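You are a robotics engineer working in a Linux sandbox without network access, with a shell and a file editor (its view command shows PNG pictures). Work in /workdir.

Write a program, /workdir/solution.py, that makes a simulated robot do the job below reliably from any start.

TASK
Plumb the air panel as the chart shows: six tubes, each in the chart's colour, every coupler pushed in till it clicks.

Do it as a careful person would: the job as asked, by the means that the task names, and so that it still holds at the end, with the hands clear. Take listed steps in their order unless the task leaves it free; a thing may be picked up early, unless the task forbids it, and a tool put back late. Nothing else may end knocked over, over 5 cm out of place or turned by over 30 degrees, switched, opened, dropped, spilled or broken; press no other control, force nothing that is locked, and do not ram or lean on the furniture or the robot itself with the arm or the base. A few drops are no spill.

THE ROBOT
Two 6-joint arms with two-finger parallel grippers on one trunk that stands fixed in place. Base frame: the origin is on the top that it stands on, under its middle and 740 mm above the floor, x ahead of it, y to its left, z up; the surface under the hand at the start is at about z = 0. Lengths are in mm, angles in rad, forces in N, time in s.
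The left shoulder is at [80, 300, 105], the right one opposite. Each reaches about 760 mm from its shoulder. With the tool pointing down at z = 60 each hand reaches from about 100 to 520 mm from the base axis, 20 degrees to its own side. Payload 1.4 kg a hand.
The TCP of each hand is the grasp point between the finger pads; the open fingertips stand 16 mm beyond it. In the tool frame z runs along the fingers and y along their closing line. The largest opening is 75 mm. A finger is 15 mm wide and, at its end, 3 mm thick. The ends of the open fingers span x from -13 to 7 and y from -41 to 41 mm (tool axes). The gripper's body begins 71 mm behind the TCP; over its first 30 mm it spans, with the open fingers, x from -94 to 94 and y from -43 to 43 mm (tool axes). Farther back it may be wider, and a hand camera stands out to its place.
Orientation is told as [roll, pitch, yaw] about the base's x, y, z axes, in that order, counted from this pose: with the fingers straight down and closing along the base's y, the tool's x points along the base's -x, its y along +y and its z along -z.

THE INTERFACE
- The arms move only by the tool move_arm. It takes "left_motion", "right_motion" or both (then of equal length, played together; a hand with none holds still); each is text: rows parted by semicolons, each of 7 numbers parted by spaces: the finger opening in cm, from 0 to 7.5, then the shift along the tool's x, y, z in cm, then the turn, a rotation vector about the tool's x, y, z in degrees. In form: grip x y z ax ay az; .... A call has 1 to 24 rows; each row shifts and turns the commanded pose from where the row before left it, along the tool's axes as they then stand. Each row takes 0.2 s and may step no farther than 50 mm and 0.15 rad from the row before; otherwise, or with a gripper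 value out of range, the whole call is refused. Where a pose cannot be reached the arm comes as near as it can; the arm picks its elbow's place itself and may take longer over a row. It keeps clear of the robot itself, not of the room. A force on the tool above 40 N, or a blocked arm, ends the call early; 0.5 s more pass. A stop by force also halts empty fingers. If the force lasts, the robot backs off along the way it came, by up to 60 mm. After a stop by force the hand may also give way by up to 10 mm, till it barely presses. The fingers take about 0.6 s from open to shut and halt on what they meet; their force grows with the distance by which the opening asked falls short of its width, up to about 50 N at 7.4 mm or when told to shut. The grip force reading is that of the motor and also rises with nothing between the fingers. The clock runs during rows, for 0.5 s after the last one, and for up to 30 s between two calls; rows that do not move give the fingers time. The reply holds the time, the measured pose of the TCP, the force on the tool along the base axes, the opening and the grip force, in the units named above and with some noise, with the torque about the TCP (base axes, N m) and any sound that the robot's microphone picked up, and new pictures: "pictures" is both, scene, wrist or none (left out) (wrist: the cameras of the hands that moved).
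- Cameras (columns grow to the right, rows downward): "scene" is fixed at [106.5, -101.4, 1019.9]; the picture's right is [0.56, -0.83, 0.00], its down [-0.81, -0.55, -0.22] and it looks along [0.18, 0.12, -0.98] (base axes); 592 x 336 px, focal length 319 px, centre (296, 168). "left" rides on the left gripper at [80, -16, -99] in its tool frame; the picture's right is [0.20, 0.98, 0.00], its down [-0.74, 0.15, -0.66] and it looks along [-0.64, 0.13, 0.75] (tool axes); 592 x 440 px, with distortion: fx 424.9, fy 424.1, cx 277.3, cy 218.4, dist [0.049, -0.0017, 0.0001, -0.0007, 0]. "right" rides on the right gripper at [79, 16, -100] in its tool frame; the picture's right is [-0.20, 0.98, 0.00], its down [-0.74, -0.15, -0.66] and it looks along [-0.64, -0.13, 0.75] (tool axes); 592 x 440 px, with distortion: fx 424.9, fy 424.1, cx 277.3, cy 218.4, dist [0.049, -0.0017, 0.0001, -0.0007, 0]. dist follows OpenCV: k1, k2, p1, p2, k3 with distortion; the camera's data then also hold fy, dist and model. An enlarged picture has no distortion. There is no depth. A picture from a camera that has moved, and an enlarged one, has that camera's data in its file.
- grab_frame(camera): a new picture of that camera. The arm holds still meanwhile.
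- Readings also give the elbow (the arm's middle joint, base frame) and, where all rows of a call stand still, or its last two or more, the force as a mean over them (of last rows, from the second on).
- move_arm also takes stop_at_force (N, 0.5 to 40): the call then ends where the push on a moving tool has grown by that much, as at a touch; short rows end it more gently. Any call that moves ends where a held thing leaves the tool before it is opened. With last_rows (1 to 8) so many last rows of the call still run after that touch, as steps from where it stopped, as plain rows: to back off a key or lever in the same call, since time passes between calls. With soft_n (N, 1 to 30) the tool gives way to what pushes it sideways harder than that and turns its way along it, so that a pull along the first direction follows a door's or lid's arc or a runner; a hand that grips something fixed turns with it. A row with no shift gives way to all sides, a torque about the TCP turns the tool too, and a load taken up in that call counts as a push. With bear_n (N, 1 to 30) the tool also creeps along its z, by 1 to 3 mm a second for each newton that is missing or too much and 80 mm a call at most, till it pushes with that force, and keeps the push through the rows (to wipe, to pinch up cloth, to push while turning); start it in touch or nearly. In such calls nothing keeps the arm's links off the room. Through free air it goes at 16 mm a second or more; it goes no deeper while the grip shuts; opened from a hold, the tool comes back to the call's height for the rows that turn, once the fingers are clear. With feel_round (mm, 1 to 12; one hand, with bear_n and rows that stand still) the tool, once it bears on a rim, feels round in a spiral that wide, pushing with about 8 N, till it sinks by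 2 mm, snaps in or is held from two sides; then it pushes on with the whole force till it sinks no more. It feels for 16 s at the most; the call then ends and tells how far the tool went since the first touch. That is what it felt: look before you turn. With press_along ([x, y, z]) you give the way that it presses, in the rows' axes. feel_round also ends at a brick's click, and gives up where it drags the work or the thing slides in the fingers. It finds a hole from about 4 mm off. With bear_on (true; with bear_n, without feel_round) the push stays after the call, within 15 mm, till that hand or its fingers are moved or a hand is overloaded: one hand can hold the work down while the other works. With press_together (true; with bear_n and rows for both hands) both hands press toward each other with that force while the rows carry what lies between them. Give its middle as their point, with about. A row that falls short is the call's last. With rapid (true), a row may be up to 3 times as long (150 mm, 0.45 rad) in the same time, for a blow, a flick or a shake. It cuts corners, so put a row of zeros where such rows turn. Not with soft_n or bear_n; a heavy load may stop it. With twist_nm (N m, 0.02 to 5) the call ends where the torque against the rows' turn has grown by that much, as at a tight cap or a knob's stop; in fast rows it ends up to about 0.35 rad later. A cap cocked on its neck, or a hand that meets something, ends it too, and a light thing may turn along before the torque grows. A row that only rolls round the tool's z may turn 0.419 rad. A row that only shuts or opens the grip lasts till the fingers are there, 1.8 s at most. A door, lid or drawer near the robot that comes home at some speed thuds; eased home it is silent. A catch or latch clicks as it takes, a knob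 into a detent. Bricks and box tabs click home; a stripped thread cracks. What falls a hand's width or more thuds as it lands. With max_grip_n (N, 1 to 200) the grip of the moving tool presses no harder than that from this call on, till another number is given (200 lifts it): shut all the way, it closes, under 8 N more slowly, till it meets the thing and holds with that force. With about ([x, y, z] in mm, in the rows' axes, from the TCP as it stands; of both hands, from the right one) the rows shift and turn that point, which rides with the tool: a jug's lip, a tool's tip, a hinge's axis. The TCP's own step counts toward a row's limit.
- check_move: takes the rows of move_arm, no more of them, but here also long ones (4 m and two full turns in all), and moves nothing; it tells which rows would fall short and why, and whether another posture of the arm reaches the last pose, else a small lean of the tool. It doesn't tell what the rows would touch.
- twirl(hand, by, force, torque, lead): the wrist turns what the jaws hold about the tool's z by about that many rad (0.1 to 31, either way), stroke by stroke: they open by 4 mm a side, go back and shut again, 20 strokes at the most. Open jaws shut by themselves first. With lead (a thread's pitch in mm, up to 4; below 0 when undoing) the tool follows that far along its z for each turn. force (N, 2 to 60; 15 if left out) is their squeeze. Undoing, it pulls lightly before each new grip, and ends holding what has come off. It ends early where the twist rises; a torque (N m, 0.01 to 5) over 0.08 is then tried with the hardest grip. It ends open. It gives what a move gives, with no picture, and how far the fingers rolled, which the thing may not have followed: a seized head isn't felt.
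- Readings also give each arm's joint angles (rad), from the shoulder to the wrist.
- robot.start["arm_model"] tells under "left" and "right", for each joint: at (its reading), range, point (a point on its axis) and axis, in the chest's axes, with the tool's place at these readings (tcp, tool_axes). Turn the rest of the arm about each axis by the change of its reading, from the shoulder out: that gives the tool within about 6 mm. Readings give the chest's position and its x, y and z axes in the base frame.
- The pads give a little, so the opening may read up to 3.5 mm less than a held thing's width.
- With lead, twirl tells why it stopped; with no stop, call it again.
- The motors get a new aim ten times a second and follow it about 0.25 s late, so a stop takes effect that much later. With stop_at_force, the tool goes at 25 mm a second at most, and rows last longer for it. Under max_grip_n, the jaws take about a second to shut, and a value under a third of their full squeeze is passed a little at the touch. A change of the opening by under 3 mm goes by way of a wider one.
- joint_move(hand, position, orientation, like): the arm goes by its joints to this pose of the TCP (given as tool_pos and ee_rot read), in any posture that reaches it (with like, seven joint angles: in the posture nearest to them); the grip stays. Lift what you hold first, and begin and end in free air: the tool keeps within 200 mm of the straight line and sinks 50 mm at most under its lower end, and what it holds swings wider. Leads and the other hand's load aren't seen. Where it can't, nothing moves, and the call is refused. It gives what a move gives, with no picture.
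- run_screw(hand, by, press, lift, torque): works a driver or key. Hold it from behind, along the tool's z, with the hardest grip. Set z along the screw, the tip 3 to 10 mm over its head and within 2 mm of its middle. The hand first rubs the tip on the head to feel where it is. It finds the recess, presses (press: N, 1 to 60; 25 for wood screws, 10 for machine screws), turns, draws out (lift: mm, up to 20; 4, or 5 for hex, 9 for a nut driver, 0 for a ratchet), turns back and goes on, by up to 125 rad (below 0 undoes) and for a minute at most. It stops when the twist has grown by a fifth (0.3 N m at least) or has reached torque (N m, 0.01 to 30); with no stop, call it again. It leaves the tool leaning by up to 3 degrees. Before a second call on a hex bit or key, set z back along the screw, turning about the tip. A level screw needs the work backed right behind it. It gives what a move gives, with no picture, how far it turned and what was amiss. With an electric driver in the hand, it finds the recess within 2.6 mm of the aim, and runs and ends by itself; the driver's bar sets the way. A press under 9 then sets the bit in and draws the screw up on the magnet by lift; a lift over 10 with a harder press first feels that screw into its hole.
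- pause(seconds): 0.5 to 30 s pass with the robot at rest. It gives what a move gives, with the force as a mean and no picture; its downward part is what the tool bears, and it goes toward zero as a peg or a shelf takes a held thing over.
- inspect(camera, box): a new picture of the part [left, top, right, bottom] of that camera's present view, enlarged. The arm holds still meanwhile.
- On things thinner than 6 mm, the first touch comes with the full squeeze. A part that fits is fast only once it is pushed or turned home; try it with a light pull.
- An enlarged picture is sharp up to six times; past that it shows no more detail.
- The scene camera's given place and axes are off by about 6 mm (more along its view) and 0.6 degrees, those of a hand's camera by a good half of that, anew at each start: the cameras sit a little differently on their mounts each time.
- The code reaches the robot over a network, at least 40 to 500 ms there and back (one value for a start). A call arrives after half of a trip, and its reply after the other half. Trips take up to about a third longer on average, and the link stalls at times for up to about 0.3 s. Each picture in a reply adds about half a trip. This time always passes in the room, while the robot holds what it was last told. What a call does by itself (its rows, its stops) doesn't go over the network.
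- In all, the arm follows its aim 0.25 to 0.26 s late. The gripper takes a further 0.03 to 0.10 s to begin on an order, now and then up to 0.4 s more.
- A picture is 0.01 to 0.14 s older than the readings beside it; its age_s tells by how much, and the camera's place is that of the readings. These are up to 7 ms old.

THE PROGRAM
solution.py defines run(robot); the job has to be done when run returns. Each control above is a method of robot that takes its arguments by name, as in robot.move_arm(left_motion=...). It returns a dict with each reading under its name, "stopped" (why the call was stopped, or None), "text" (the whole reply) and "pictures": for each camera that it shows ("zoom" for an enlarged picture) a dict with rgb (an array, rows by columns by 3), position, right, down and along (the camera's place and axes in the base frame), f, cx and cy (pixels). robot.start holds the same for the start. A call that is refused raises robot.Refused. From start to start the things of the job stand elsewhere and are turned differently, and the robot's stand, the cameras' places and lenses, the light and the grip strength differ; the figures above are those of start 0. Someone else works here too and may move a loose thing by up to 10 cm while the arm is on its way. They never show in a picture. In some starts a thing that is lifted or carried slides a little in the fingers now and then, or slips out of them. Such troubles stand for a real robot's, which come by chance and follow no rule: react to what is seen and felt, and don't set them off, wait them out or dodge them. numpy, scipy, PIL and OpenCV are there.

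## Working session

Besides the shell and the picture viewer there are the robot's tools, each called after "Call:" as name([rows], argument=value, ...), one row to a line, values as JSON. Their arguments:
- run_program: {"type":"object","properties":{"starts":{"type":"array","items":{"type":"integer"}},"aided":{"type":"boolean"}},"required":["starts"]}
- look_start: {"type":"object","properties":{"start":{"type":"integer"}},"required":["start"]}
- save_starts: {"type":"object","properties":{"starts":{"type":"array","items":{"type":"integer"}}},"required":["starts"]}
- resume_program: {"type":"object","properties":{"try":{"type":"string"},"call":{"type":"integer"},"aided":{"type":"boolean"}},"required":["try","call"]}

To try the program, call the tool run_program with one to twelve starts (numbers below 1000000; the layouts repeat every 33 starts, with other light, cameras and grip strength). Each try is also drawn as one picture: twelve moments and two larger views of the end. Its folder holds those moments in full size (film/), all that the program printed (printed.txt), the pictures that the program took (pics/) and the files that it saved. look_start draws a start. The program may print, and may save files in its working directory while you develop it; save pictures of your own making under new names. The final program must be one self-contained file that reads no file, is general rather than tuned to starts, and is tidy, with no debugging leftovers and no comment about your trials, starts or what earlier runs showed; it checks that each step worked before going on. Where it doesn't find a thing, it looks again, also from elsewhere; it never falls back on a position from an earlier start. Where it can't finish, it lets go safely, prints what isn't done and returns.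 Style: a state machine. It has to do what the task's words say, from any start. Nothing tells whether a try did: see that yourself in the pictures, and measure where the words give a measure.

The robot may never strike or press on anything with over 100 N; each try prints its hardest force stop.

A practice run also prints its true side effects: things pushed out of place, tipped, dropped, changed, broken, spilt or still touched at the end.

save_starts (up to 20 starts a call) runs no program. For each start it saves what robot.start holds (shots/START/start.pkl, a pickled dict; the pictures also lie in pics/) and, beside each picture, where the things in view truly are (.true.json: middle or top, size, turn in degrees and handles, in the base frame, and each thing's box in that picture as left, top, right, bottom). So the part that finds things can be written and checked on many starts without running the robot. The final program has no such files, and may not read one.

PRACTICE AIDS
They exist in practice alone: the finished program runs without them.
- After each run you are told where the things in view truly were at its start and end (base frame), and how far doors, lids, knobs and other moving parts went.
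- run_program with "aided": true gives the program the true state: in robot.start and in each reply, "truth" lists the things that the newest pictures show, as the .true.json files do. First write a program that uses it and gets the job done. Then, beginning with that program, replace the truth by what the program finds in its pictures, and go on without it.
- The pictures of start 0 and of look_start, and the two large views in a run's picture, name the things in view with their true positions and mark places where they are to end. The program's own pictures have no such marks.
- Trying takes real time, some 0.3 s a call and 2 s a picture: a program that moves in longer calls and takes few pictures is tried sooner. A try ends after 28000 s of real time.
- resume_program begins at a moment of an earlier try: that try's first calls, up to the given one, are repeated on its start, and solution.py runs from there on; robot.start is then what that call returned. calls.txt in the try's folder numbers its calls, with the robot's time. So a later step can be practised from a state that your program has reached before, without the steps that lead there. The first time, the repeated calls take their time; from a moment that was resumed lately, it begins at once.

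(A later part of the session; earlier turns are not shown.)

View /workdir/v/a.png

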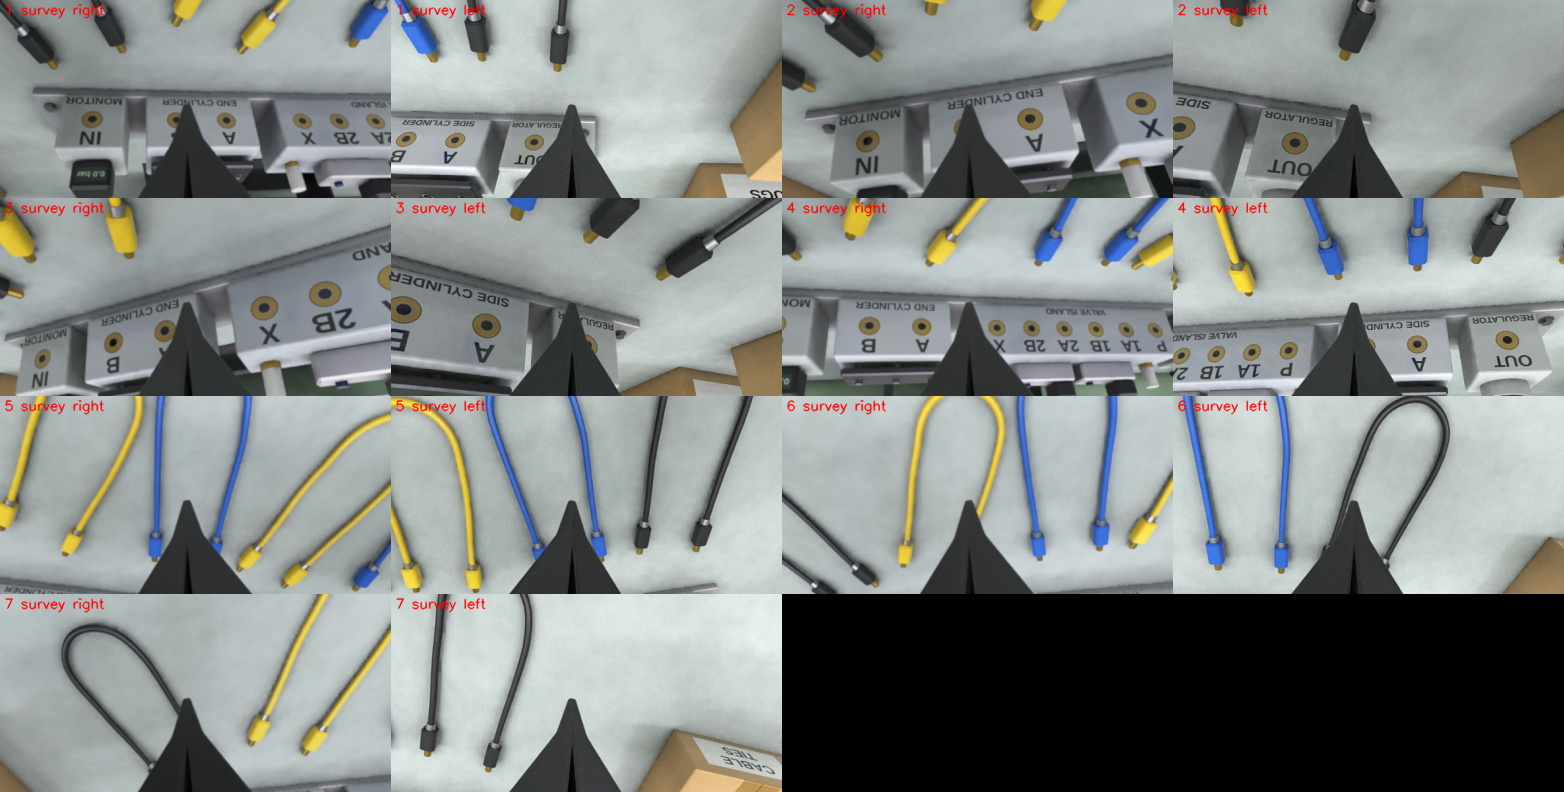

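```bash
cd /workdir && wc -l plumb.py && sed -n 1,420p plumb.py
```

```text
1171 plumb.py
"""Plumbs the air panel: six tubes, twelve push-in couplers, seen with the hand cameras only."""
from dataclasses import dataclass
from functools import cached_property
from itertools import combinations

import cv2
import numpy as np
from scipy.optimize import least_squares
from scipy.spatial.transform import Rotation

BLUE, YELLOW, BLACK = range(3)
COLOURS = ('blue', 'yellow', 'black')
SIGN = {'left': 1, 'right': -1}
UP = np.array([0, 0, 1.0])

# The panel's ports from left to right, and their distance from its middle.
PORTS = ('OUT', 'SIDE A', 'SIDE B', 'P', '1A', '1B', '2A', '2B', 'X', 'END A', 'END B', 'IN')
PORT_Y = np.array([310, 230, 180, 100, 60, 20, -20, -60, -100, -180, -230, -310.0])
PORT_Z = 40.0
RING_RADIUS = 9.0


@dataclass(frozen=True)
class Tube:
    colour: int
    ports: tuple
    side: str
    layer: int      # counted from the panel's middle outward


CHART = (Tube(YELLOW, (2, 5), 'left', 0), Tube(BLUE, (6, 9), 'right', 0), Tube(BLUE, (1, 4), 'left', 1),
         Tube(YELLOW, (7, 10), 'right', 1), Tube(BLACK, (0, 3), 'left', 2), Tube(BLACK, (8, 11), 'right', 2))


# ---------------------------------------------------------------- geometry

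FINGERS_DOWN = np.diag([-1.0, 1.0, -1.0])


def unit(v):
    return v / np.linalg.norm(v, axis=-1, keepdims=True)


def turn(vector):
    return Rotation.from_rotvec(vector).as_matrix()


def turn_of(R):
    return Rotation.from_matrix(R).as_rotvec()


def attitude(roll, pitch, yaw):
    return Rotation.from_euler('xyz', [roll, pitch, yaw]).as_matrix() @ FINGERS_DOWN


def wrap(angle):
    return (angle + np.pi) % (2 * np.pi) - np.pi


def port_places(panel):
    x, y, yaw = panel
    return np.c_[x - np.sin(yaw) * PORT_Y, y + np.cos(yaw) * PORT_Y, np.full(12, PORT_Z)]


def lying(x, y, heading, dip=0.0, raised=0.0):
    """The pose of a coupler that rests on its lowest edge: its middle, and axes with x toward the nipple."""
    height = 7 * np.cos(dip) + max(-14 * np.sin(dip), 10 * np.sin(dip), 22 * np.sin(dip) - 3.8 * np.cos(dip))
    return np.array([x, y, height + raised]), turn(heading * UP) @ turn([0, dip, 0])


# ---------------------------------------------------------------- pictures

def sample(image, uv):
    uv = np.asarray(uv, np.float32) - 0.5
    flat = uv.reshape(-1, uv.shape[-2], 2)
    out = cv2.remap(image, flat[..., 0], flat[..., 1], cv2.INTER_LINEAR, borderMode=cv2.BORDER_REPLICATE)
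    return out.reshape(uv.shape[:-1] + image.shape[2:])


def paints(rgb):
    """How blue, how yellow or brass, and how black each pixel is, with the light's cast taken out."""
    f = rgb.astype(np.float32)
    bright = f.mean(2)
    plain = (bright > np.percentile(bright, 55)) & (np.ptp(f, axis=2) < 0.3 * bright)
    f = cv2.GaussianBlur(f / np.median(f[plain], axis=0).astype(np.float32), (0, 0), 0.6)
    bright = f.max(2)
    ground = cv2.morphologyEx(cv2.medianBlur(bright, 5), cv2.MORPH_CLOSE, np.ones((81, 81)))
    ground = cv2.blur(ground, (31, 31)).clip(0.6, 1.1)
    tint = (f[..., 2] - f[..., 0]) / (f[..., 2] + f[..., 0] + 0.15)
    blue = np.clip(0.5 + (tint - 0.22) / 0.2, 0, 1)
    warm = np.clip(0.5 - (tint + 0.22) / 0.2, 0, 1)
    black = np.clip(0.5 + (0.5 - bright / ground) / 0.22, 0, 1) * (1 - blue) * (1 - warm)
    sheen = cv2.morphologyEx(black, cv2.MORPH_CLOSE, cv2.getStructuringElement(cv2.MORPH_ELLIPSE, (15, 15)))
    black = np.maximum(black, sheen * np.clip((0.9 - bright / ground) / 0.12, 0, 1) * (1 - blue) * (1 - warm))
    return np.dstack([blue, warm, black]).astype(np.float32)


class View:
    """A picture with its camera; hidden marks the pixels that the fingers take up."""

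    def __init__(self, picture):
        self.rgb = picture['rgb']
        self.pos = self.axes = self.hidden = None
        self.f = np.array([picture['f'], picture.get('fy', picture['f'])], float)
        self.c = np.array([picture['cx'], picture['cy']], float)
        self.dist = np.asarray(picture.get('dist', np.zeros(5)), float)

    @cached_property
    def paint(self):
        return paints(self.rgb)

    def pixels(self, slopes):
        k1, k2, p1, p2, k3 = self.dist
        x, y = slopes[..., 0], slopes[..., 1]
        r2 = x * x + y * y
        gain = 1 + r2 * (k1 + r2 * (k2 + r2 * k3))
        return self.c + self.f * np.stack([x * gain + 2 * p1 * x * y + p2 * (r2 + 2 * x * x),
                                           y * gain + 2 * p2 * x * y + p1 * (r2 + 2 * y * y)], -1)

    def slopes(self, uv):
        xy = (uv - self.c) / self.f
        for _ in range(5):
            xy = xy + (uv - self.pixels(xy)) / self.f
        return xy

    def project(self, points):
        C = (points - self.pos) @ self.axes
        return self.pixels(C[..., :2] / np.maximum(C[..., 2:], 20))

    def rays(self, uv):
        xy = self.slopes(uv)
        return np.concatenate([xy, np.ones_like(xy[..., :1])], -1) @ self.axes.T

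    def meet(self, uv, point, normal):
        rays = self.rays(uv)
        return self.pos + rays * (((point - self.pos) @ normal) / (rays @ normal))[..., None]

    def shows(self, uv):
        inside = ((uv > 1) & (uv < np.array(self.rgb.shape[1::-1]) - 1)).all(-1)
        return inside & (sample(self.hidden, uv) < 0.5)


def find_rings(view):
    """The whole brass rings round free ports: (slopes of the middle, depth by size)."""
    f = cv2.GaussianBlur(view.rgb.astype(np.float32), (0, 0), 0.65)
    chroma = f[..., 0] - f[..., 2]
    warmth = chroma / (f.mean(2) + 10)
    warmth -= np.median(warmth[f.max(2) > np.percentile(f.max(2), 45)])
    rings, middles = [], []
    for level in (0.42, 0.3, 0.58):
        contours, tree = cv2.findContours((warmth > level).astype(np.uint8), cv2.RETR_CCOMP, cv2.CHAIN_APPROX_NONE)
        for contour, (_, _, child, parent) in zip(contours, tree[0] if contours else []):
            if parent >= 0 or child < 0 or len(contour) < 25:
                continue
            middle, size, angle = cv2.fitEllipse(contour)
            middle, radii = np.array(middle) + 0.5, np.array(size) / 2
            axes = turn(np.radians(angle) * UP)[:2, :2].T
            if radii[1] > 2.2 * radii[0] or any(np.linalg.norm(middle - m) < 6 for m in middles):
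                continue
            if np.std(np.linalg.norm((contour[:, 0] + 0.5 - middle) @ axes.T / radii, axis=1)) * radii[1] > 0.6:
                continue
            angles = np.linspace(0, 2 * np.pi, 48, endpoint=False)
            spokes = (np.c_[np.cos(angles), np.sin(angles)] * (radii + 0.5)) @ axes
            across = np.linspace(-1, 1, 29) * min(3.5, radii[0] / 3.5)
            profile = sample(chroma, middle + spokes[:, None] + unit(spokes)[:, None] * across[:, None])
            high, low = profile[:, :3].mean(1, keepdims=True), profile[:, -3:].mean(1, keepdims=True)
            if np.min(high - low) < max(0.3 * np.median(high - low), 1):
                continue
            share = np.clip((profile - low) / (high - low), 0, 1).mean(1)
            edge = middle + spokes + unit(spokes) * (across[-1] * (2 * share - 1))[:, None]
            anchor = view.pos + 200 * view.rays(middle)
            on_face = view.meet(edge, anchor, np.array([1.0, 0, 0])) - anchor
            (y, z), (narrow, wide), _ = cv2.fitEllipse(on_face[:, 1:].astype(np.float32))
            if wide < 1.35 * narrow:
                middles.append(middle)
                rings.append((view.slopes(view.project(anchor + [0, y, z])), 400 * RING_RADIUS / np.sqrt(narrow * wide)))
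    return rings


def name_rings(view, rings):
    """Tells the rings' ports by the pattern of their gaps: (ports, rough panel pose), or None."""
    if len(rings) < 4:
        return None
    P = view.pos + np.array([np.r_[xy, 1] * depth for xy, depth in rings]) @ view.axes.T
    along = np.linalg.svd(P - P.mean(0))[2][0]
    spots = (P - P.mean(0)) @ along * np.sign(along[1])
    options = []
    for scale in (0.95, 0.975, 1, 1.025, 1.05):
        for shift in np.arange(-150, 151, 2.0):
            y = P[:, 1].mean() - shift + spots * scale
            ports = np.abs(y[:, None] - PORT_Y).argmin(1)
            options.append((np.sqrt(np.mean((y - PORT_Y[ports]) ** 2)), list(ports)))
    cost, ports = min(options)
    rival = min(c for c, other in options if other != ports)
    if cost > 4 or rival < 2 * cost + 2 or len(set(ports)) < len(ports):
        return None
    return ports, np.r_[P[:, 0].mean(), (P[:, 1] - PORT_Y[ports]).mean(), 0]


def match_rings(view, rings, panel, within):
    """The rings that lie near a port of the known panel: (port, slopes)."""
    C = (port_places(panel) - view.pos) @ view.axes
    matches = []
    for xy, depth in rings:
        miss = np.linalg.norm(C[:, :2] - xy * C[:, 2:], axis=1)
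        port = miss.argmin()
        if miss[port] < within and abs(depth / C[port, 2] - 1) < 0.15:
            matches.append((port, xy))
    return matches


def find_fingers(views):
    """The shut fingers are what is dark in every picture: their mask and the pixel of their tip."""
    greys = [cv2.GaussianBlur(view.rgb.mean(2), (0, 0), 0.6) for view in views]
    bright = np.percentile([g / np.percentile(g[:130], 70) for g in greys], 80, axis=0)
    dark = cv2.morphologyEx((bright < 0.55).astype(np.uint8), cv2.MORPH_OPEN, np.ones((3, 3)))
    _, labels, stats, _ = cv2.connectedComponentsWithStats(dark)
    rows, cols = np.nonzero(labels == 1 + stats[1:, cv2.CC_STAT_AREA].argmax())
    mask = np.zeros(dark.shape, np.float32)
    for row in np.unique(rows):
        mask[row, cols[rows == row].min():cols[rows == row].max() + 1] = 1
    tip = np.array([cols[rows < rows.min() + 6].mean() + 0.5, rows.min()])
    return cv2.dilate(mask, np.ones((7, 7))), tip


# ---------------------------------------------------------------- couplers

def prism(start, start_radius, end, end_radius, flat=0.414):
    ring = np.array([(a * p, b * q) for a in (1, -1) for b in (1, -1) for p, q in ((1, flat), (flat, 1))])
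    return np.vstack([np.c_[np.full(8, x), radius * ring] for x, radius in ((start, start_radius), (end, end_radius))])


# A coupler along its own x: brass nipple, body, steel collar and the first bit of tube.
PARTS = np.array([prism(10, 3.5, 21.2, 3.2), prism(-16, 7, 10, 7, 0.55), prism(-22, 3.9, -16, 5), prism(-32, 3, -22, 3)])
NIPPLE_TIP = np.array([22.0, 0, 0])
NIPPLE_LENGTH = 12.0
SEATED_DEPTH = 8.5      # a nipple that is in less deep than this cannot be latched


class Patch:
    """The pixels round a coupler's presumed place, and how well a pose of the coupler explains them.

    Paint that the pose leaves unexplained may be a neighbour's; it counts by the weight stray.
    """

    def __init__(self, view, colour, pose, margin, grain, stray=0.5):
        self.view, self.colour, self.blur, self.stray = view, colour, 1.5 * grain, stray
        self.depth = max((pose[0] - view.pos) @ view.axes[:, 2], 20)
        outline = self.outlines(pose).reshape(-1, 2)
        grid = [np.arange(a - margin, b + margin, grain) for a, b in zip(outline.min(0), outline.max(0))]
        self.xy = np.stack(np.meshgrid(*grid), -1).reshape(-1, 2).astype(np.float32)
        self.xy = self.xy[self.distance(outline) < margin]
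        uv = view.pixels(self.xy / self.depth)
        self.seen = view.shows(uv).astype(np.float32)
        paint = sample(view.paint, uv)
        self.own, self.warm = paint[:, colour], paint[:, YELLOW]
        self.other = paint.sum(1) - self.own

    def outlines(self, pose):
        C = (PARTS @ pose[1].T + pose[0] - self.view.pos) @ self.view.axes
        return (C[..., :2] / np.maximum(C[..., 2:], 20) * self.depth).astype(np.float32)

    def distance(self, points):
        hull = cv2.convexHull(points)[:, 0]
        outward = unit((np.roll(hull, -1, 0) - hull)[:, ::-1] * np.float32([1, -1]))
        return (outward @ self.xy.T - (outward * hull).sum(1)[:, None]).max(0)

    def cover(self, pose):
        """The share of each pixel that each part takes up, nearer parts hiding farther ones."""
        outlines, free, shares = self.outlines(pose), 1.0, [None] * len(PARTS)
        for i in np.argsort(np.abs(PARTS[:, :, 0].mean(1) - (self.view.pos - pose[0]) @ pose[1][:, 0])):
            shares[i] = free * np.clip(0.5 - self.distance(outlines[i]) / self.blur, 0, 1)
            free = free - shares[i]
        return shares

    def misfit(self, pose):
        nipple, body, collar, stub = self.cover(pose)
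        painted = body + stub + nipple * (self.colour == YELLOW) + 0.4 * collar * (self.colour == BLACK)
        missing = (painted - self.own) * self.seen * (1 - 0.6 * self.other)
        missing = np.maximum(missing, self.stray * missing)
        return missing if self.colour == YELLOW else np.r_[missing, 1.25 * (nipple - self.warm) * self.seen]

    def fit(self, pose_of, start, steps, spread=np.inf):
        """Gauss-Newton over the parameters of pose_of: (parameters, cost)."""
        x = start = np.array(start, float)
        steps = np.array(steps, float)

        def residuals(x):
            return np.r_[self.misfit(pose_of(x)), 2 * (x - start) / spread]

        r = residuals(x)
        for _ in range(8):
            J = np.array([residuals(x + d) - residuals(x - d) for d in np.diag(steps) / 2])
            dx = np.linalg.solve(J @ J.T + 0.01 * np.eye(len(x)), -J @ r) * steps
            for gain in (2.0, 1.0, 0.4):
                better = residuals(x + gain * dx)
                if better @ better < r @ r:
                    x, r = x + gain * dx, better
                    break
            else:
                break
        return x, r @ r

    def grades(self, pose):
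        """How much of the body is in view, and the share of the right paint on each part and round them."""
        nipple, body, _, stub = self.cover(pose)
        gap = np.min([self.distance(outline) for outline in self.outlines(pose)], 0)

        def share(paint, where):
            return float(((paint * where) @ self.seen + 0.5) / (where @ self.seen + 1))

        return dict(seen=float(body @ self.seen / (body.sum() + 1)), body=share(self.own, body),
                    covered=share(self.other, body), nipple=share(self.warm, nipple), stub=share(self.own, stub),
                    halo=share(self.own, 1.0 * ((gap > 1.2) & (gap < 4))))


@dataclass(eq=False)
class Coupler:
    colour: int
    place: np.ndarray
    heading: float
    dip: float = 0.0
    raised: float = 0.0
    score: float = 0.0
    clutter: float = 0.0
    tube: Tube = None

    @property
    def pose(self):
        return lying(*self.place, self.heading, self.dip, self.raised)


class Surroundings:
    """A map of the other tubes and couplers round a coupler, in its own axes and counted from the grip."""
    OWN = (prism(8, 5.5, 24, 5), prism(-18, 9, 12, 9, 0.55), prism(-24, 6, -15, 7), prism(-70, 10, -18, 5))
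    X, Y = (axis.ravel() for axis in np.meshgrid(np.arange(-60, 61, 2.0), np.arange(-50, 51, 2.0)))

    def __init__(self, view, coupler, height_of=lambda colour, places: np.full(len(places), 9.0)):
        """height_of tells how high a tube of a colour would be at places."""
        middle, axes = coupler.pose
        foreign = [(view.paint[..., colour] > 0.7).astype(np.float32) for colour in range(3)]
        for part, colour in [*zip(self.OWN, (YELLOW, BLACK, BLACK, coupler.colour)), (self.OWN[1], coupler.colour)]:
            outline = view.project(part @ axes.T + middle).clip(-2000, 2000).astype(np.int32)
            cv2.fillConvexPoly(foreign[colour], cv2.convexHull(outline), 0)
        self.places = middle[:2] + np.c_[self.X + GRIP_STATION, self.Y] @ axes[:2, :2].T
        self.taken = self.low = np.zeros(len(self.X))
        for colour in range(3):
            z = height_of(colour, self.places)
            uv = view.project(np.c_[self.places, z])
            there = np.where(view.shows(uv), sample(foreign[colour], uv), 0.04)
            self.taken, self.low = np.maximum(self.taken, there), np.maximum(self.low, there * (z < 24))

    def within(self, x0, x1, y, half_width):
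        return (self.X >= x0) & (self.X <= x1) & (np.abs(self.Y - y) <= half_width)

    def clutter(self, along=0):
        """The share of the open fingers' room on the table that other things take up."""
        return self.low[self.within(along - 9, along + 9, 0, 17)].mean()

    def berth_cost(self, berth, face):
        """How badly a spot suits for the fingers to come down at, and for the coupler to be lifted from."""
        blocked = np.maximum(self.taken, self.places[:, 0] > face - 4)
        crowding = sum(blocked[self.within(berth[0] - 14, berth[0] + 32, berth[1], width)].mean() for width in (12, 20))
        distance = np.hypot(*berth)
        way = np.array(berth) / max(distance, 1)
        ahead = self.X * way[0] + self.Y * way[1]
        swept = (np.abs(self.X * way[1] - self.Y * way[0]) < 8) & (ahead > 0) & (ahead < distance)
        return crowding + (self.taken * ahead)[swept].sum() / 2000 + distance / 600 + max(berth[0], 0) * self.clutter() / 60

    def berths(self, face):
        return sorted(((x, y) for x in range(-42, 22, 7) for y in range(-35, 36, 7)), key=lambda b: self.berth_cost(b, face))

    def landing(self, berth):
        """Where along the coupler's line, between the berth and the grip, the open fingers best go down."""
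        return min(np.linspace(0, berth[0], 4), key=lambda along: self.clutter(along) + abs(along) / 600)


def fit_lying(view, colour, place, presumed=()):
    """The coupler that lies about there, or None. Presumed headings are tried first."""
    def pose_of(x):
        return lying(*x)

    patch = Patch(view, colour, lying(*place, 0), 28, 1.8)
    headings = np.linspace(-np.pi, np.pi, 24, endpoint=False)
    costs = np.array([np.sum(patch.misfit(lying(*place, heading)) ** 2) for heading in headings])
    lows = [i for i in np.argsort(costs) if costs[i] <= min(costs[i - 1], costs[(i + 1) % 24])][:3]
    rough = sorted((patch.fit(pose_of, [*place, headings[i]], [1.5, 1.5, 0.12]) for i in lows), key=lambda fit: fit[1])
    best = None
    for x in [(*place, heading) for heading in presumed] + [x for x, _ in rough]:
        patch = Patch(view, colour, lying(*x), 6, 0.7)
        x, _ = patch.fit(pose_of, [*x, 0], [0.6, 0.6, 0.04, 0.06], np.r_[[np.inf] * 3, 0.15])
        g = patch.grades(lying(*x))
        if g['seen'] < 0.6 or g['body'] < 0.4 or g['body'] + g['covered'] < 0.8 or g['halo'] > 0.45:
            continue
        score = g['body'] - g['halo'] + 0.5 * g['seen'] + 0.4 * min(g['nipple'], 0.5) + 0.3 * g['stub'] - 0.9
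        if best is None or score > best.score:
            best = Coupler(colour, x[:2], wrap(x[2]), np.clip(x[3], -0.1, 0.4), score=score, clutter=g['covered'])
        if score > 0.75:
            break
    if best:
        best.clutter = max(best.clutter, Surroundings(view, best).clutter())
    return best


def find_couplers(view, colour, wanted):
    """The couplers of this colour on the table, where wanted(places) holds. Bodies are thicker than tubes."""
    mask = ((view.paint[..., colour] > 0.5) & (view.hidden < 0.5)).astype(np.uint8)
    width = cv2.distanceTransform(cv2.morphologyEx(mask, cv2.MORPH_CLOSE, np.ones((3, 3))), cv2.DIST_L2, 5)
    rows, cols = np.nonzero((width >= cv2.dilate(width, np.ones((5, 5)))) & (width > 4))
    P = view.meet(np.c_[cols, rows] + 0.5, 7 * UP, UP)
    radius = width[rows, cols] * ((P - view.pos) @ view.axes[:, 2]) / view.f[0]
    keep = (radius > 5) & (radius < 16) & (np.linalg.norm(P - view.pos, axis=1) < 480) & wanted(P[:, :2])
    found, tried = [], []
    for place in P[keep][np.argsort(-radius[keep]), :2]:
        if all(np.linalg.norm(place - other) > 11 for other in tried):
            coupler = fit_lying(view, colour, place)
            tried.append(place)
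            if coupler:
                found.append(coupler)
                tried.append(coupler.place)
```

```bash
cd /workdir && sed -n 420,800p plumb.py
```

```text
                tried.append(coupler.place)
    return found


def depth_in_port(views, colour, mouth, facing):
    """How deep a coupler's nipple sits in a port: minus infinity for an empty port, None for a hidden one."""
    def pose_of(x):
        return mouth + facing @ ([*x, 0] - NIPPLE_TIP), facing

    seated = pose_of([NIPPLE_LENGTH, 0])
    patches = [Patch(view, colour, pose_of([8, 0]), 11, 0.8, stray=1.0) for view in views]
    clear = [g['seen'] - g['covered'] for g in (patch.grades(seated) for patch in patches)]
    if max(clear) < 0.6:
        return None
    patch = patches[np.argmax(clear)]
    x, _ = min((patch.fit(pose_of, [depth, 0], [0.8, 0.8], 6) for depth in (NIPPLE_LENGTH, 4)), key=lambda fit: fit[1])
    g = patch.grades(pose_of(x))
    return x[0] if g['body'] > 0.6 * (1 - g['covered']) and abs(x[1]) < 6 else -np.inf


def distinct(couplers):
    """One sighting for each coupler, the best first."""
    kept = []
    for coupler in sorted(couplers, key=lambda c: -c.score):
        if all(np.linalg.norm(coupler.place - other.place) > 16 for other in kept):
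            kept.append(coupler)
    return kept


# ---------------------------------------------------------------- arms

JOINTS = [0, 1, 3, 4, 5, 6]
STIFFNESS = np.array([170, 200, 200, 12.5, 12.5, 12.5])   # of the joints, N m per rad
FINGER_TIP = np.array([0, 0, 16.0])                # tool frame
FINGER_CORNER = np.array([5.0, 0, 15.6])           # the point of the shut fingers that the camera sees as their tip
GRIP_STATION = -6.0                                # where along the coupler the fingertips take it


@dataclass
class Stop:
    """A stop on a hand's way: its true pose, mm a row on the way there, a push, a new opening, rows of rest."""
    p: np.ndarray = None
    R: np.ndarray = None
    pace: float = 45.0
    force: np.ndarray = None
    opening: float = None
    wait: int = 0


def as_text(rows):
    return '; '.join(' '.join(f'{x:.4f}' for x in row) for row in rows)


class Chain:
    """An arm's kinematics."""
    MASSES = (1.0, 0.8, 0.4, 0.4, 0.6)

    def __init__(self, start, side):
        model, chest = start['arm_model'][side], np.array(start['chest position'])
        self.at = np.array(model['at'])[JOINTS]
        self.range = np.array(model['range'])[JOINTS]
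        self.point = np.array(model['point'])[JOINTS] + chest
        self.axis = unit(np.array(model['axis'])[JOINTS])
        self.tcp = np.array(model['tcp']) + chest
        self.tool = Rotation.from_matrix(np.array(model['tool_axes']).T).as_matrix()
        self.cross = np.array([np.cross(np.eye(3), axis) for axis in self.axis])

    def forward(self, q):
        """For each row of joint angles: the TCP, the tool's axes, and each joint's point and axis."""
        q = np.atleast_2d(q)
        R, shift, points, axes = np.tile(np.eye(3), (len(q), 1, 1)), np.zeros((len(q), 3)), [], []
        for i, K in enumerate(self.cross):
            points.append(R @ self.point[i] + shift)
            axes.append(R @ self.axis[i])
            angle = (q[:, i] - self.at[i])[:, None, None]
            R = R @ (np.eye(3) + np.sin(angle) * K + (1 - np.cos(angle)) * (K @ K))
            shift = points[-1] - R @ self.point[i]
        return R @ self.tcp + shift, R @ self.tool, np.stack(points, 1), np.stack(axes, 1)

    def jacobian(self, q):
        p, R, points, axes = (x[0] for x in self.forward(q))
        return p, R, np.vstack([np.cross(axes, p - points).T, axes.T])

    def inverse(self, p, R, q):
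        """The joint angles for a pose, and how far they stay from their limits."""
        for _ in range(60):
            p1, R1, J = self.jacobian(q)
            miss = np.r_[p - p1, 200 * turn_of(R @ R1.T)]
            if np.abs(miss).max() < 0.01:
                return q, np.minimum(q - self.range[:, 0], self.range[:, 1] - q).min()
            J[3:] *= 200
            step = np.linalg.solve(J.T @ J + 4 * np.eye(6), J.T @ miss)
            q = q + step * min(1, 0.4 / np.abs(step).max())
        return q, -1.0

    def load(self, q):
        """The weight's torque on the three joints that carry it."""
        p, R, points, axes = self.forward(q)
        middles = [(points[:, i] + points[:, i + 1]) / 2 for i in (1, 2, 3)] + [points[:, 5], p + R @ [-44.0, 0, -100]]
        return np.stack([sum(9.81e-3 * mass * (np.cross(UP, middle - points[:, j]) * axes[:, j]).sum(1)
                             for mass, middle in zip(self.MASSES[j - 1:], middles[j - 1:])) for j in (1, 2, 3)], 1)

    def shift(self, q, dq):
        """How the tool's pose changes when the joints turn on by dq."""
        p0, R0, _, _ = self.forward(q)
        p1, R1, _, _ = self.forward(q + dq)
        return p1 - p0, R1 @ R0.transpose(0, 2, 1)


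class Hand:
    """One arm's readings, and the errors that lie between them and the truth.

    error holds six joint offsets, the sag of three joints under load, and the camera mount's shift and turn.
    """
    SPREAD = np.r_[np.radians([1, 1, 1, 3, 2, 3, 0.2, 0.2, 0.4]), 3, 3, 3, np.radians([0.3, 0.3, 0.3])]

    def __init__(self, start, side):
        self.side, self.chain = side, Chain(start, side)
        self.error, self.sightings = np.zeros(15), []
        self.fingers = self.tip_slopes = None
        self.read(start)
        self.aim, self.opening = (self.p, self.R), self.gap
        picture = start['pictures'][side]
        self.mount_pos = self.R.T @ (np.array(picture['position']) - self.p)
        axes = np.c_[picture['right'], picture['down'], picture['along']]
        self.mount_axes = Rotation.from_matrix(self.R.T @ axes).as_matrix()

    def read(self, reply):
        self.p = np.array(reply[self.side + '_tool_pos'])
        self.R = attitude(*reply[self.side + '_ee_rot'])
        self.q = np.array(reply[self.side + '_joint angles'])[JOINTS]
        self.gap = reply[self.side + '_finger_gap']

    def correction(self, q, error, load=None):
        q = np.atleast_2d(q)
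        dq = np.tile(error[:6], (len(q), 1))
        dq[:, 1:4] += error[6:9] * (self.chain.load(q) if load is None else load)
        return self.chain.shift(q, dq)

    def pose(self):
        """Where the tool truly is."""
        dp, dR = self.correction(self.q, self.error)
        return self.p + dp[0], dR[0] @ self.R

    def command(self, p, R, force=None):
        """What to command so that the tool truly stands at this pose, pushing with this force: (p, R, margin)."""
        q, p1, R1 = self.q, p, R
        for _ in range(3):
            q, margin = self.chain.inverse(p1, R1, q)
            dp, dR = self.correction(q, self.error)
            p1, R1 = p - dp[0], dR[0].T @ R
        if force is not None:
            dp, dR = self.chain.shift(q, self.chain.jacobian(q)[2][:3].T @ force / 1000 / STIFFNESS)
            p1, R1 = p1 + dp[0], dR[0] @ R1
        return p1, R1, margin

    def rows(self, way):
        """The rows that lead from the last commanded pose along a way."""
        (p0, R0), rows = self.aim, []
        for stop in way:
            self.opening = self.opening if stop.opening is None else stop.opening
            if stop.p is not None:
                p, R, _ = self.command(stop.p, stop.R, stop.force)
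                twist = turn_of(R0.T @ R)
                count = int(np.ceil(max(np.linalg.norm(p - p0) / stop.pace, np.linalg.norm(twist) / 0.14, 1)))
                for _ in range(count):
                    rows.append(np.r_[self.opening / 10, R0.T @ (p - p0) / 10 / count, np.degrees(twist) / count])
                    R0 = R0 @ turn(twist / count)
                p0 = p
            rows += [self.still_row()] * stop.wait
        self.aim = (p0, R0)
        return rows

    def still_row(self):
        return np.r_[self.opening / 10, np.zeros(6)]

    def mount(self, error):
        return self.mount_pos + error[9:12], turn(error[12:15]) @ self.mount_axes

    def place(self, view):
        """Sets a view's camera where this hand's camera now is."""
        (p, R), (offset, axes) = self.pose(), self.mount(self.error)
        view.pos, view.axes, view.hidden = p + R @ offset, R @ axes, self.fingers
        return view

    def view(self, picture):
        return self.place(View(picture))

    def note(self, matches):
        for port, xy in matches:
            self.sightings.append(np.r_[self.q, self.p, self.R.ravel(), self.chain.load(self.q)[0], port, xy])

    def misfit(self, error, panel):
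        """How far the rays to the sighted rings and to the fingertips pass them by, in standard deviations."""
        offset, axes = self.mount(error)
        out = [error / self.SPREAD]
        if self.sightings:
            S = np.array(self.sightings)
            dp, dR = self.correction(S[:, :6], error, S[:, 18:21])
            R = dR @ S[:, 9:18].reshape(-1, 3, 3)
            C = np.einsum('ni,nij->nj', port_places(panel)[S[:, 21].astype(int)] - S[:, 6:9] - dp - R @ offset, R @ axes)
            miss = (C[:, :2] - S[:, 22:24] * C[:, 2:]).ravel() / 0.8
            out.append(miss / (1 + miss ** 2 / 9) ** 0.25)
        if self.tip_slopes is not None:
            C = (FINGER_CORNER - offset) @ axes
            out.append((C[:2] - self.tip_slopes * C[2]) / 0.3)
        return np.concatenate(out)


def calibrate(hands, panel):
    """Fits the panel's pose and the hands' errors to all sightings."""
    def residuals(x):
        return np.concatenate([[x[2] / 0.05]] + [h.misfit(e, x[:3]) for h, e in zip(hands, x[3:].reshape(-1, 15))])

    scale = np.concatenate([[5, 5, 0.01]] + [Hand.SPREAD] * len(hands))
    x = least_squares(residuals, np.concatenate([panel] + [h.error for h in hands]), x_scale=scale, max_nfev=20).x
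    for hand, error in zip(hands, x[3:].reshape(-1, 15)):
        hand.error = error
    return x[:3]


# ---------------------------------------------------------------- the job

# Poses for the left hand (x, y, z, pitch, yaw); the right hand's are their mirror images.
SURVEY_POSES = ((330, 300, 130, -0.35, -0.25), (365, 280, 85, -0.45, 0.0), (365, 190, 85, -0.5, 0.25),
                (300, 170, 110, -0.5, -0.35))
LOOKOUTS = ((230, 130, 135, 0.0, -0.35), (220, 200, 135, 0.0, 0.0), (225, 345, 135, 0.0, 0.0))
SPARE_LOOKOUTS = ((300, 390, 130, -0.05, 0.0), (300, 260, 130, -0.05, 0.0), (300, 130, 130, -0.05, -0.2),
                  (300, 125, 130, -0.05, -0.7), (190, 170, 125, 0.1, -0.2), (190, 330, 125, 0.1, 0.2))
PORT_LOOKOUTS = ((-32, 115, 115, -0.3, 0.0), (-32, 255, 115, -0.3, 0.0))     # from the panel's middle
TRAVEL_Z = 85.0         # of the TCP: fingers and a held coupler clear the plugged couplers
WORK_PITCH = -0.47      # leans the gripper back, clear of the panel's top
OPENING = 24.0
# Ways to take a coupler: (pitch, turn against its heading). Shutting jaws bring a slightly turned coupler into line.
WORK_GRIPS = tuple((pitch, slant) for pitch in (WORK_PITCH, -0.6) for slant in (0, 0.4, -0.4))
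SHIFT_GRIPS = ((-0.2, 0), (0.05, 0), (-0.3, np.pi), (0.05, np.pi), (0.3, 0), (0.3, np.pi))     # these suit no port
# Corners of the gripper and its camera in the tool frame.
GRIPPER = np.array([(x, side * y, z) for side in (1, -1) for x, y, z in (
    (-6, 15, 16), (6, 15, 16), (-29, 24, -21), (-61, 37, -44), (-96, 43, -60), (-94, 43, -101), (94, 43, -71), (105, 40, -105))])
SEARCH = ((0, 0), (0, 4.5), (0, -4.5), (4.5, 0), (-4.5, 0), (0, 9))   # sideways and upward offsets at a port
# Pushes into a port, till one ends in a click: steps of (depth, force), and the dip of the nipple.
PUSHES = ((((-2, 0), (1, 0), (4, 1), (7, 3), (9, 6), (11, 10), (12, 14)), 0.0),
          *((((12, 12), (12, 19)), dip) for dip in (0.0, -0.14, 0.12)))
MOST_TRIES = 9
MOST_SECONDS = 1200


def mirrored(pose, side):
    x, y, z, pitch, yaw = pose
    return np.array([x, y * SIGN[side], z], float), attitude(0, pitch, yaw * SIGN[side])


def at_height(p, z):
    return np.r_[p[:2], z]


class Job:
    """The state machine. Each state is a method that returns the next state."""

    def __init__(self, robot):
        self.robot, self.reply = robot, robot.start
        self.hands = {side: Hand(robot.start, side) for side in SIGN}
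        self.panel = None
        self.loose, self.fresh = [], False
        self.plugged, self.reseated, self.tries = set(), set(), np.zeros(12)
        self.port = self.target = self.hand = self.grip = None
        self.berth = (0, 0)  # where the hand comes down and goes up again, along and beside the coupler
        self.landing = 0.0   # where along the coupler the fingers open
        self.checked = True  # whether the ports were looked at since the last piece of work
        self.doubt = False   # whether something happened since then that calls for a look at them
        self.held = None     # the held coupler's pose in the tool frame
        self.seat = None     # the tool's pose at the last click
        self.slid = 0.0      # how far it seems to have slid upward since it was taken

    # ---- moving and looking

    def move(self, ways, pictures='none', keep_aim=False):
        """Leads hands along ways, counted from where they are or, with keep_aim, from their last command.

        Returns what was heard.
        """
        rows = {}
        for hand, way in ways.items():
            if not keep_aim:
                hand.aim = (hand.p, hand.R)
            rows[hand] = hand.rows(way)
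        count, heard = max(map(len, rows.values())), ''
        for first in range(0, count, 24):
            motions = {hand.side + '_motion': as_text((own + [hand.still_row()] * count)[first:min(first + 24, count)])
                       for hand, own in rows.items()}
            self.reply = self.robot.move_arm(pictures=pictures, **motions)
            heard += str(self.reply.get('heard', ''))
            self.doubt |= 'pop' in heard
            for hand in self.hands.values():
                hand.read(self.reply)
            if self.reply['stopped'] or 'out of reach' in self.reply['text']:
                for hand in ways:
                    hand.aim = (hand.p, hand.R)
                break
        return heard

    def go(self, *way, **options):
        return self.move({self.hand: way}, **options)

    def picture(self, hand):
        return self.reply['pictures'].get(hand.side) or self.robot.grab_frame(camera=hand.side)['pictures'][hand.side]

    def settle(self, p, R, within, free_axis):
        """Works the hand to a pose against the joints' friction; along one axis it may stay off. Returns the miss."""
        for count in range(4):
            miss = p - self.hand.pose()[0]
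            across = miss - free_axis * (miss @ free_axis)
            if np.linalg.norm(across) < within or count == 3:
                return np.linalg.norm(miss)
            self.go(Stop(p - free_axis * (miss @ free_axis) * (abs(miss @ free_axis) > 6), R))

    @staticmethod
    def way_to(hand, p, R, pace=45.0):
        """A way that rises to the travel height, crosses, and comes down."""
        p0, R0 = hand.pose()
        way = [Stop(at_height(p0, TRAVEL_Z), R0, pace)] if p0[2] < TRAVEL_Z - 15 else []
        if p[2] < TRAVEL_Z - 15:
            way.append(Stop(at_height(p, TRAVEL_Z), R, pace))
        return way + [Stop(p, R, pace)]

    def within_reach(self, hand, p, R):
        """Whether the hand can come down to this pose within its joints' ranges, clear of the table and the panel."""
        x, y, z = ((p + GRIPPER @ R.T - at_height(self.panel, 0)) @ turn(self.panel[2] * UP)).T
        if z[GRIPPER[:, 2] < 0].min() < 16 or np.any((np.abs(y) < 365) & (((x > -3) & (z < 72)) | ((x > 5) & (z < 112)))):
            return False
        return all(hand.command(point, R)[2] > 0.06 for point in (at_height(p, TRAVEL_Z), p))

    def can_work_at(self, hand, p, R):
        """Whether a pose is within reach and clear of the robot itself too."""
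        if not self.within_reach(hand, p, R):
            return False
        p0, R0, rows = hand.p, hand.R, []
        for point in (at_height(p, TRAVEL_Z), p):
            p1, R1, _ = hand.command(point, R)
            rows.append(np.r_[OPENING / 10, R0.T @ (p1 - p0) / 10, np.degrees(turn_of(R0.T @ R1))])
            p0, R0 = p1, R1
        return 'fall short' not in self.robot.check_move(**{hand.side + '_motion': as_text(rows)})['text']

    def park(self, hands):
        """Takes hands back to their own side."""
        homes = {hand: mirrored(LOOKOUTS[-1], hand.side) for hand in hands}
        ways = {hand: self.way_to(hand, p, R) for hand, (p, R) in homes.items() if np.linalg.norm(hand.pose()[0] - p) > 30}
        if ways:
            self.move(ways)

    def look_around(self, pose, origin=np.zeros(3)):
        """Both hands go to a pose with shut fingers and take a picture."""
        ways = {}
        for hand in self.hands.values():
            p, R = mirrored(pose, hand.side)
            hand.opening, ways[hand] = 0, self.way_to(hand, origin + p, R)
        self.move(ways, pictures='wrist')
        return [(hand, self.picture(hand)) for hand in self.hands.values()]

    def recalibrate(self):
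        self.panel = calibrate(list(self.hands.values()), self.panel)

    # ---- keeping track of the couplers

    def on_table(self, places):
        x, y = ((places - self.panel[:2]) @ turn(self.panel[2] * UP)[:2, :2]).T
        return (x < -8) & (x > -330) & (np.abs(y) < 520)

    def open_ports(self, tube):
        return [port for port in tube.ports if port not in self.plugged]

    def is_loose(self, view, coupler):
        """Whether a sighting is of a coupler on the table, and not of a plugged one in the same line of sight."""
        ports = [port for tube in CHART if tube.colour == coupler.colour for port in tube.ports if port in self.plugged]
        plugged = port_places(self.panel)[ports] - [NIPPLE_TIP[0] - NIPPLE_LENGTH, 0, 0]
        misses = np.linalg.norm(np.cross(plugged - view.pos, unit(coupler.pose[0] - view.pos)), axis=1)
        return self.on_table(coupler.place[None])[0] and np.all(misses > 13)

    def couplers_in(self, views):
        colours = {tube.colour for tube in CHART if self.open_ports(tube)}
        return [c for view in views for colour in colours for c in find_couplers(view, colour, self.on_table)
```

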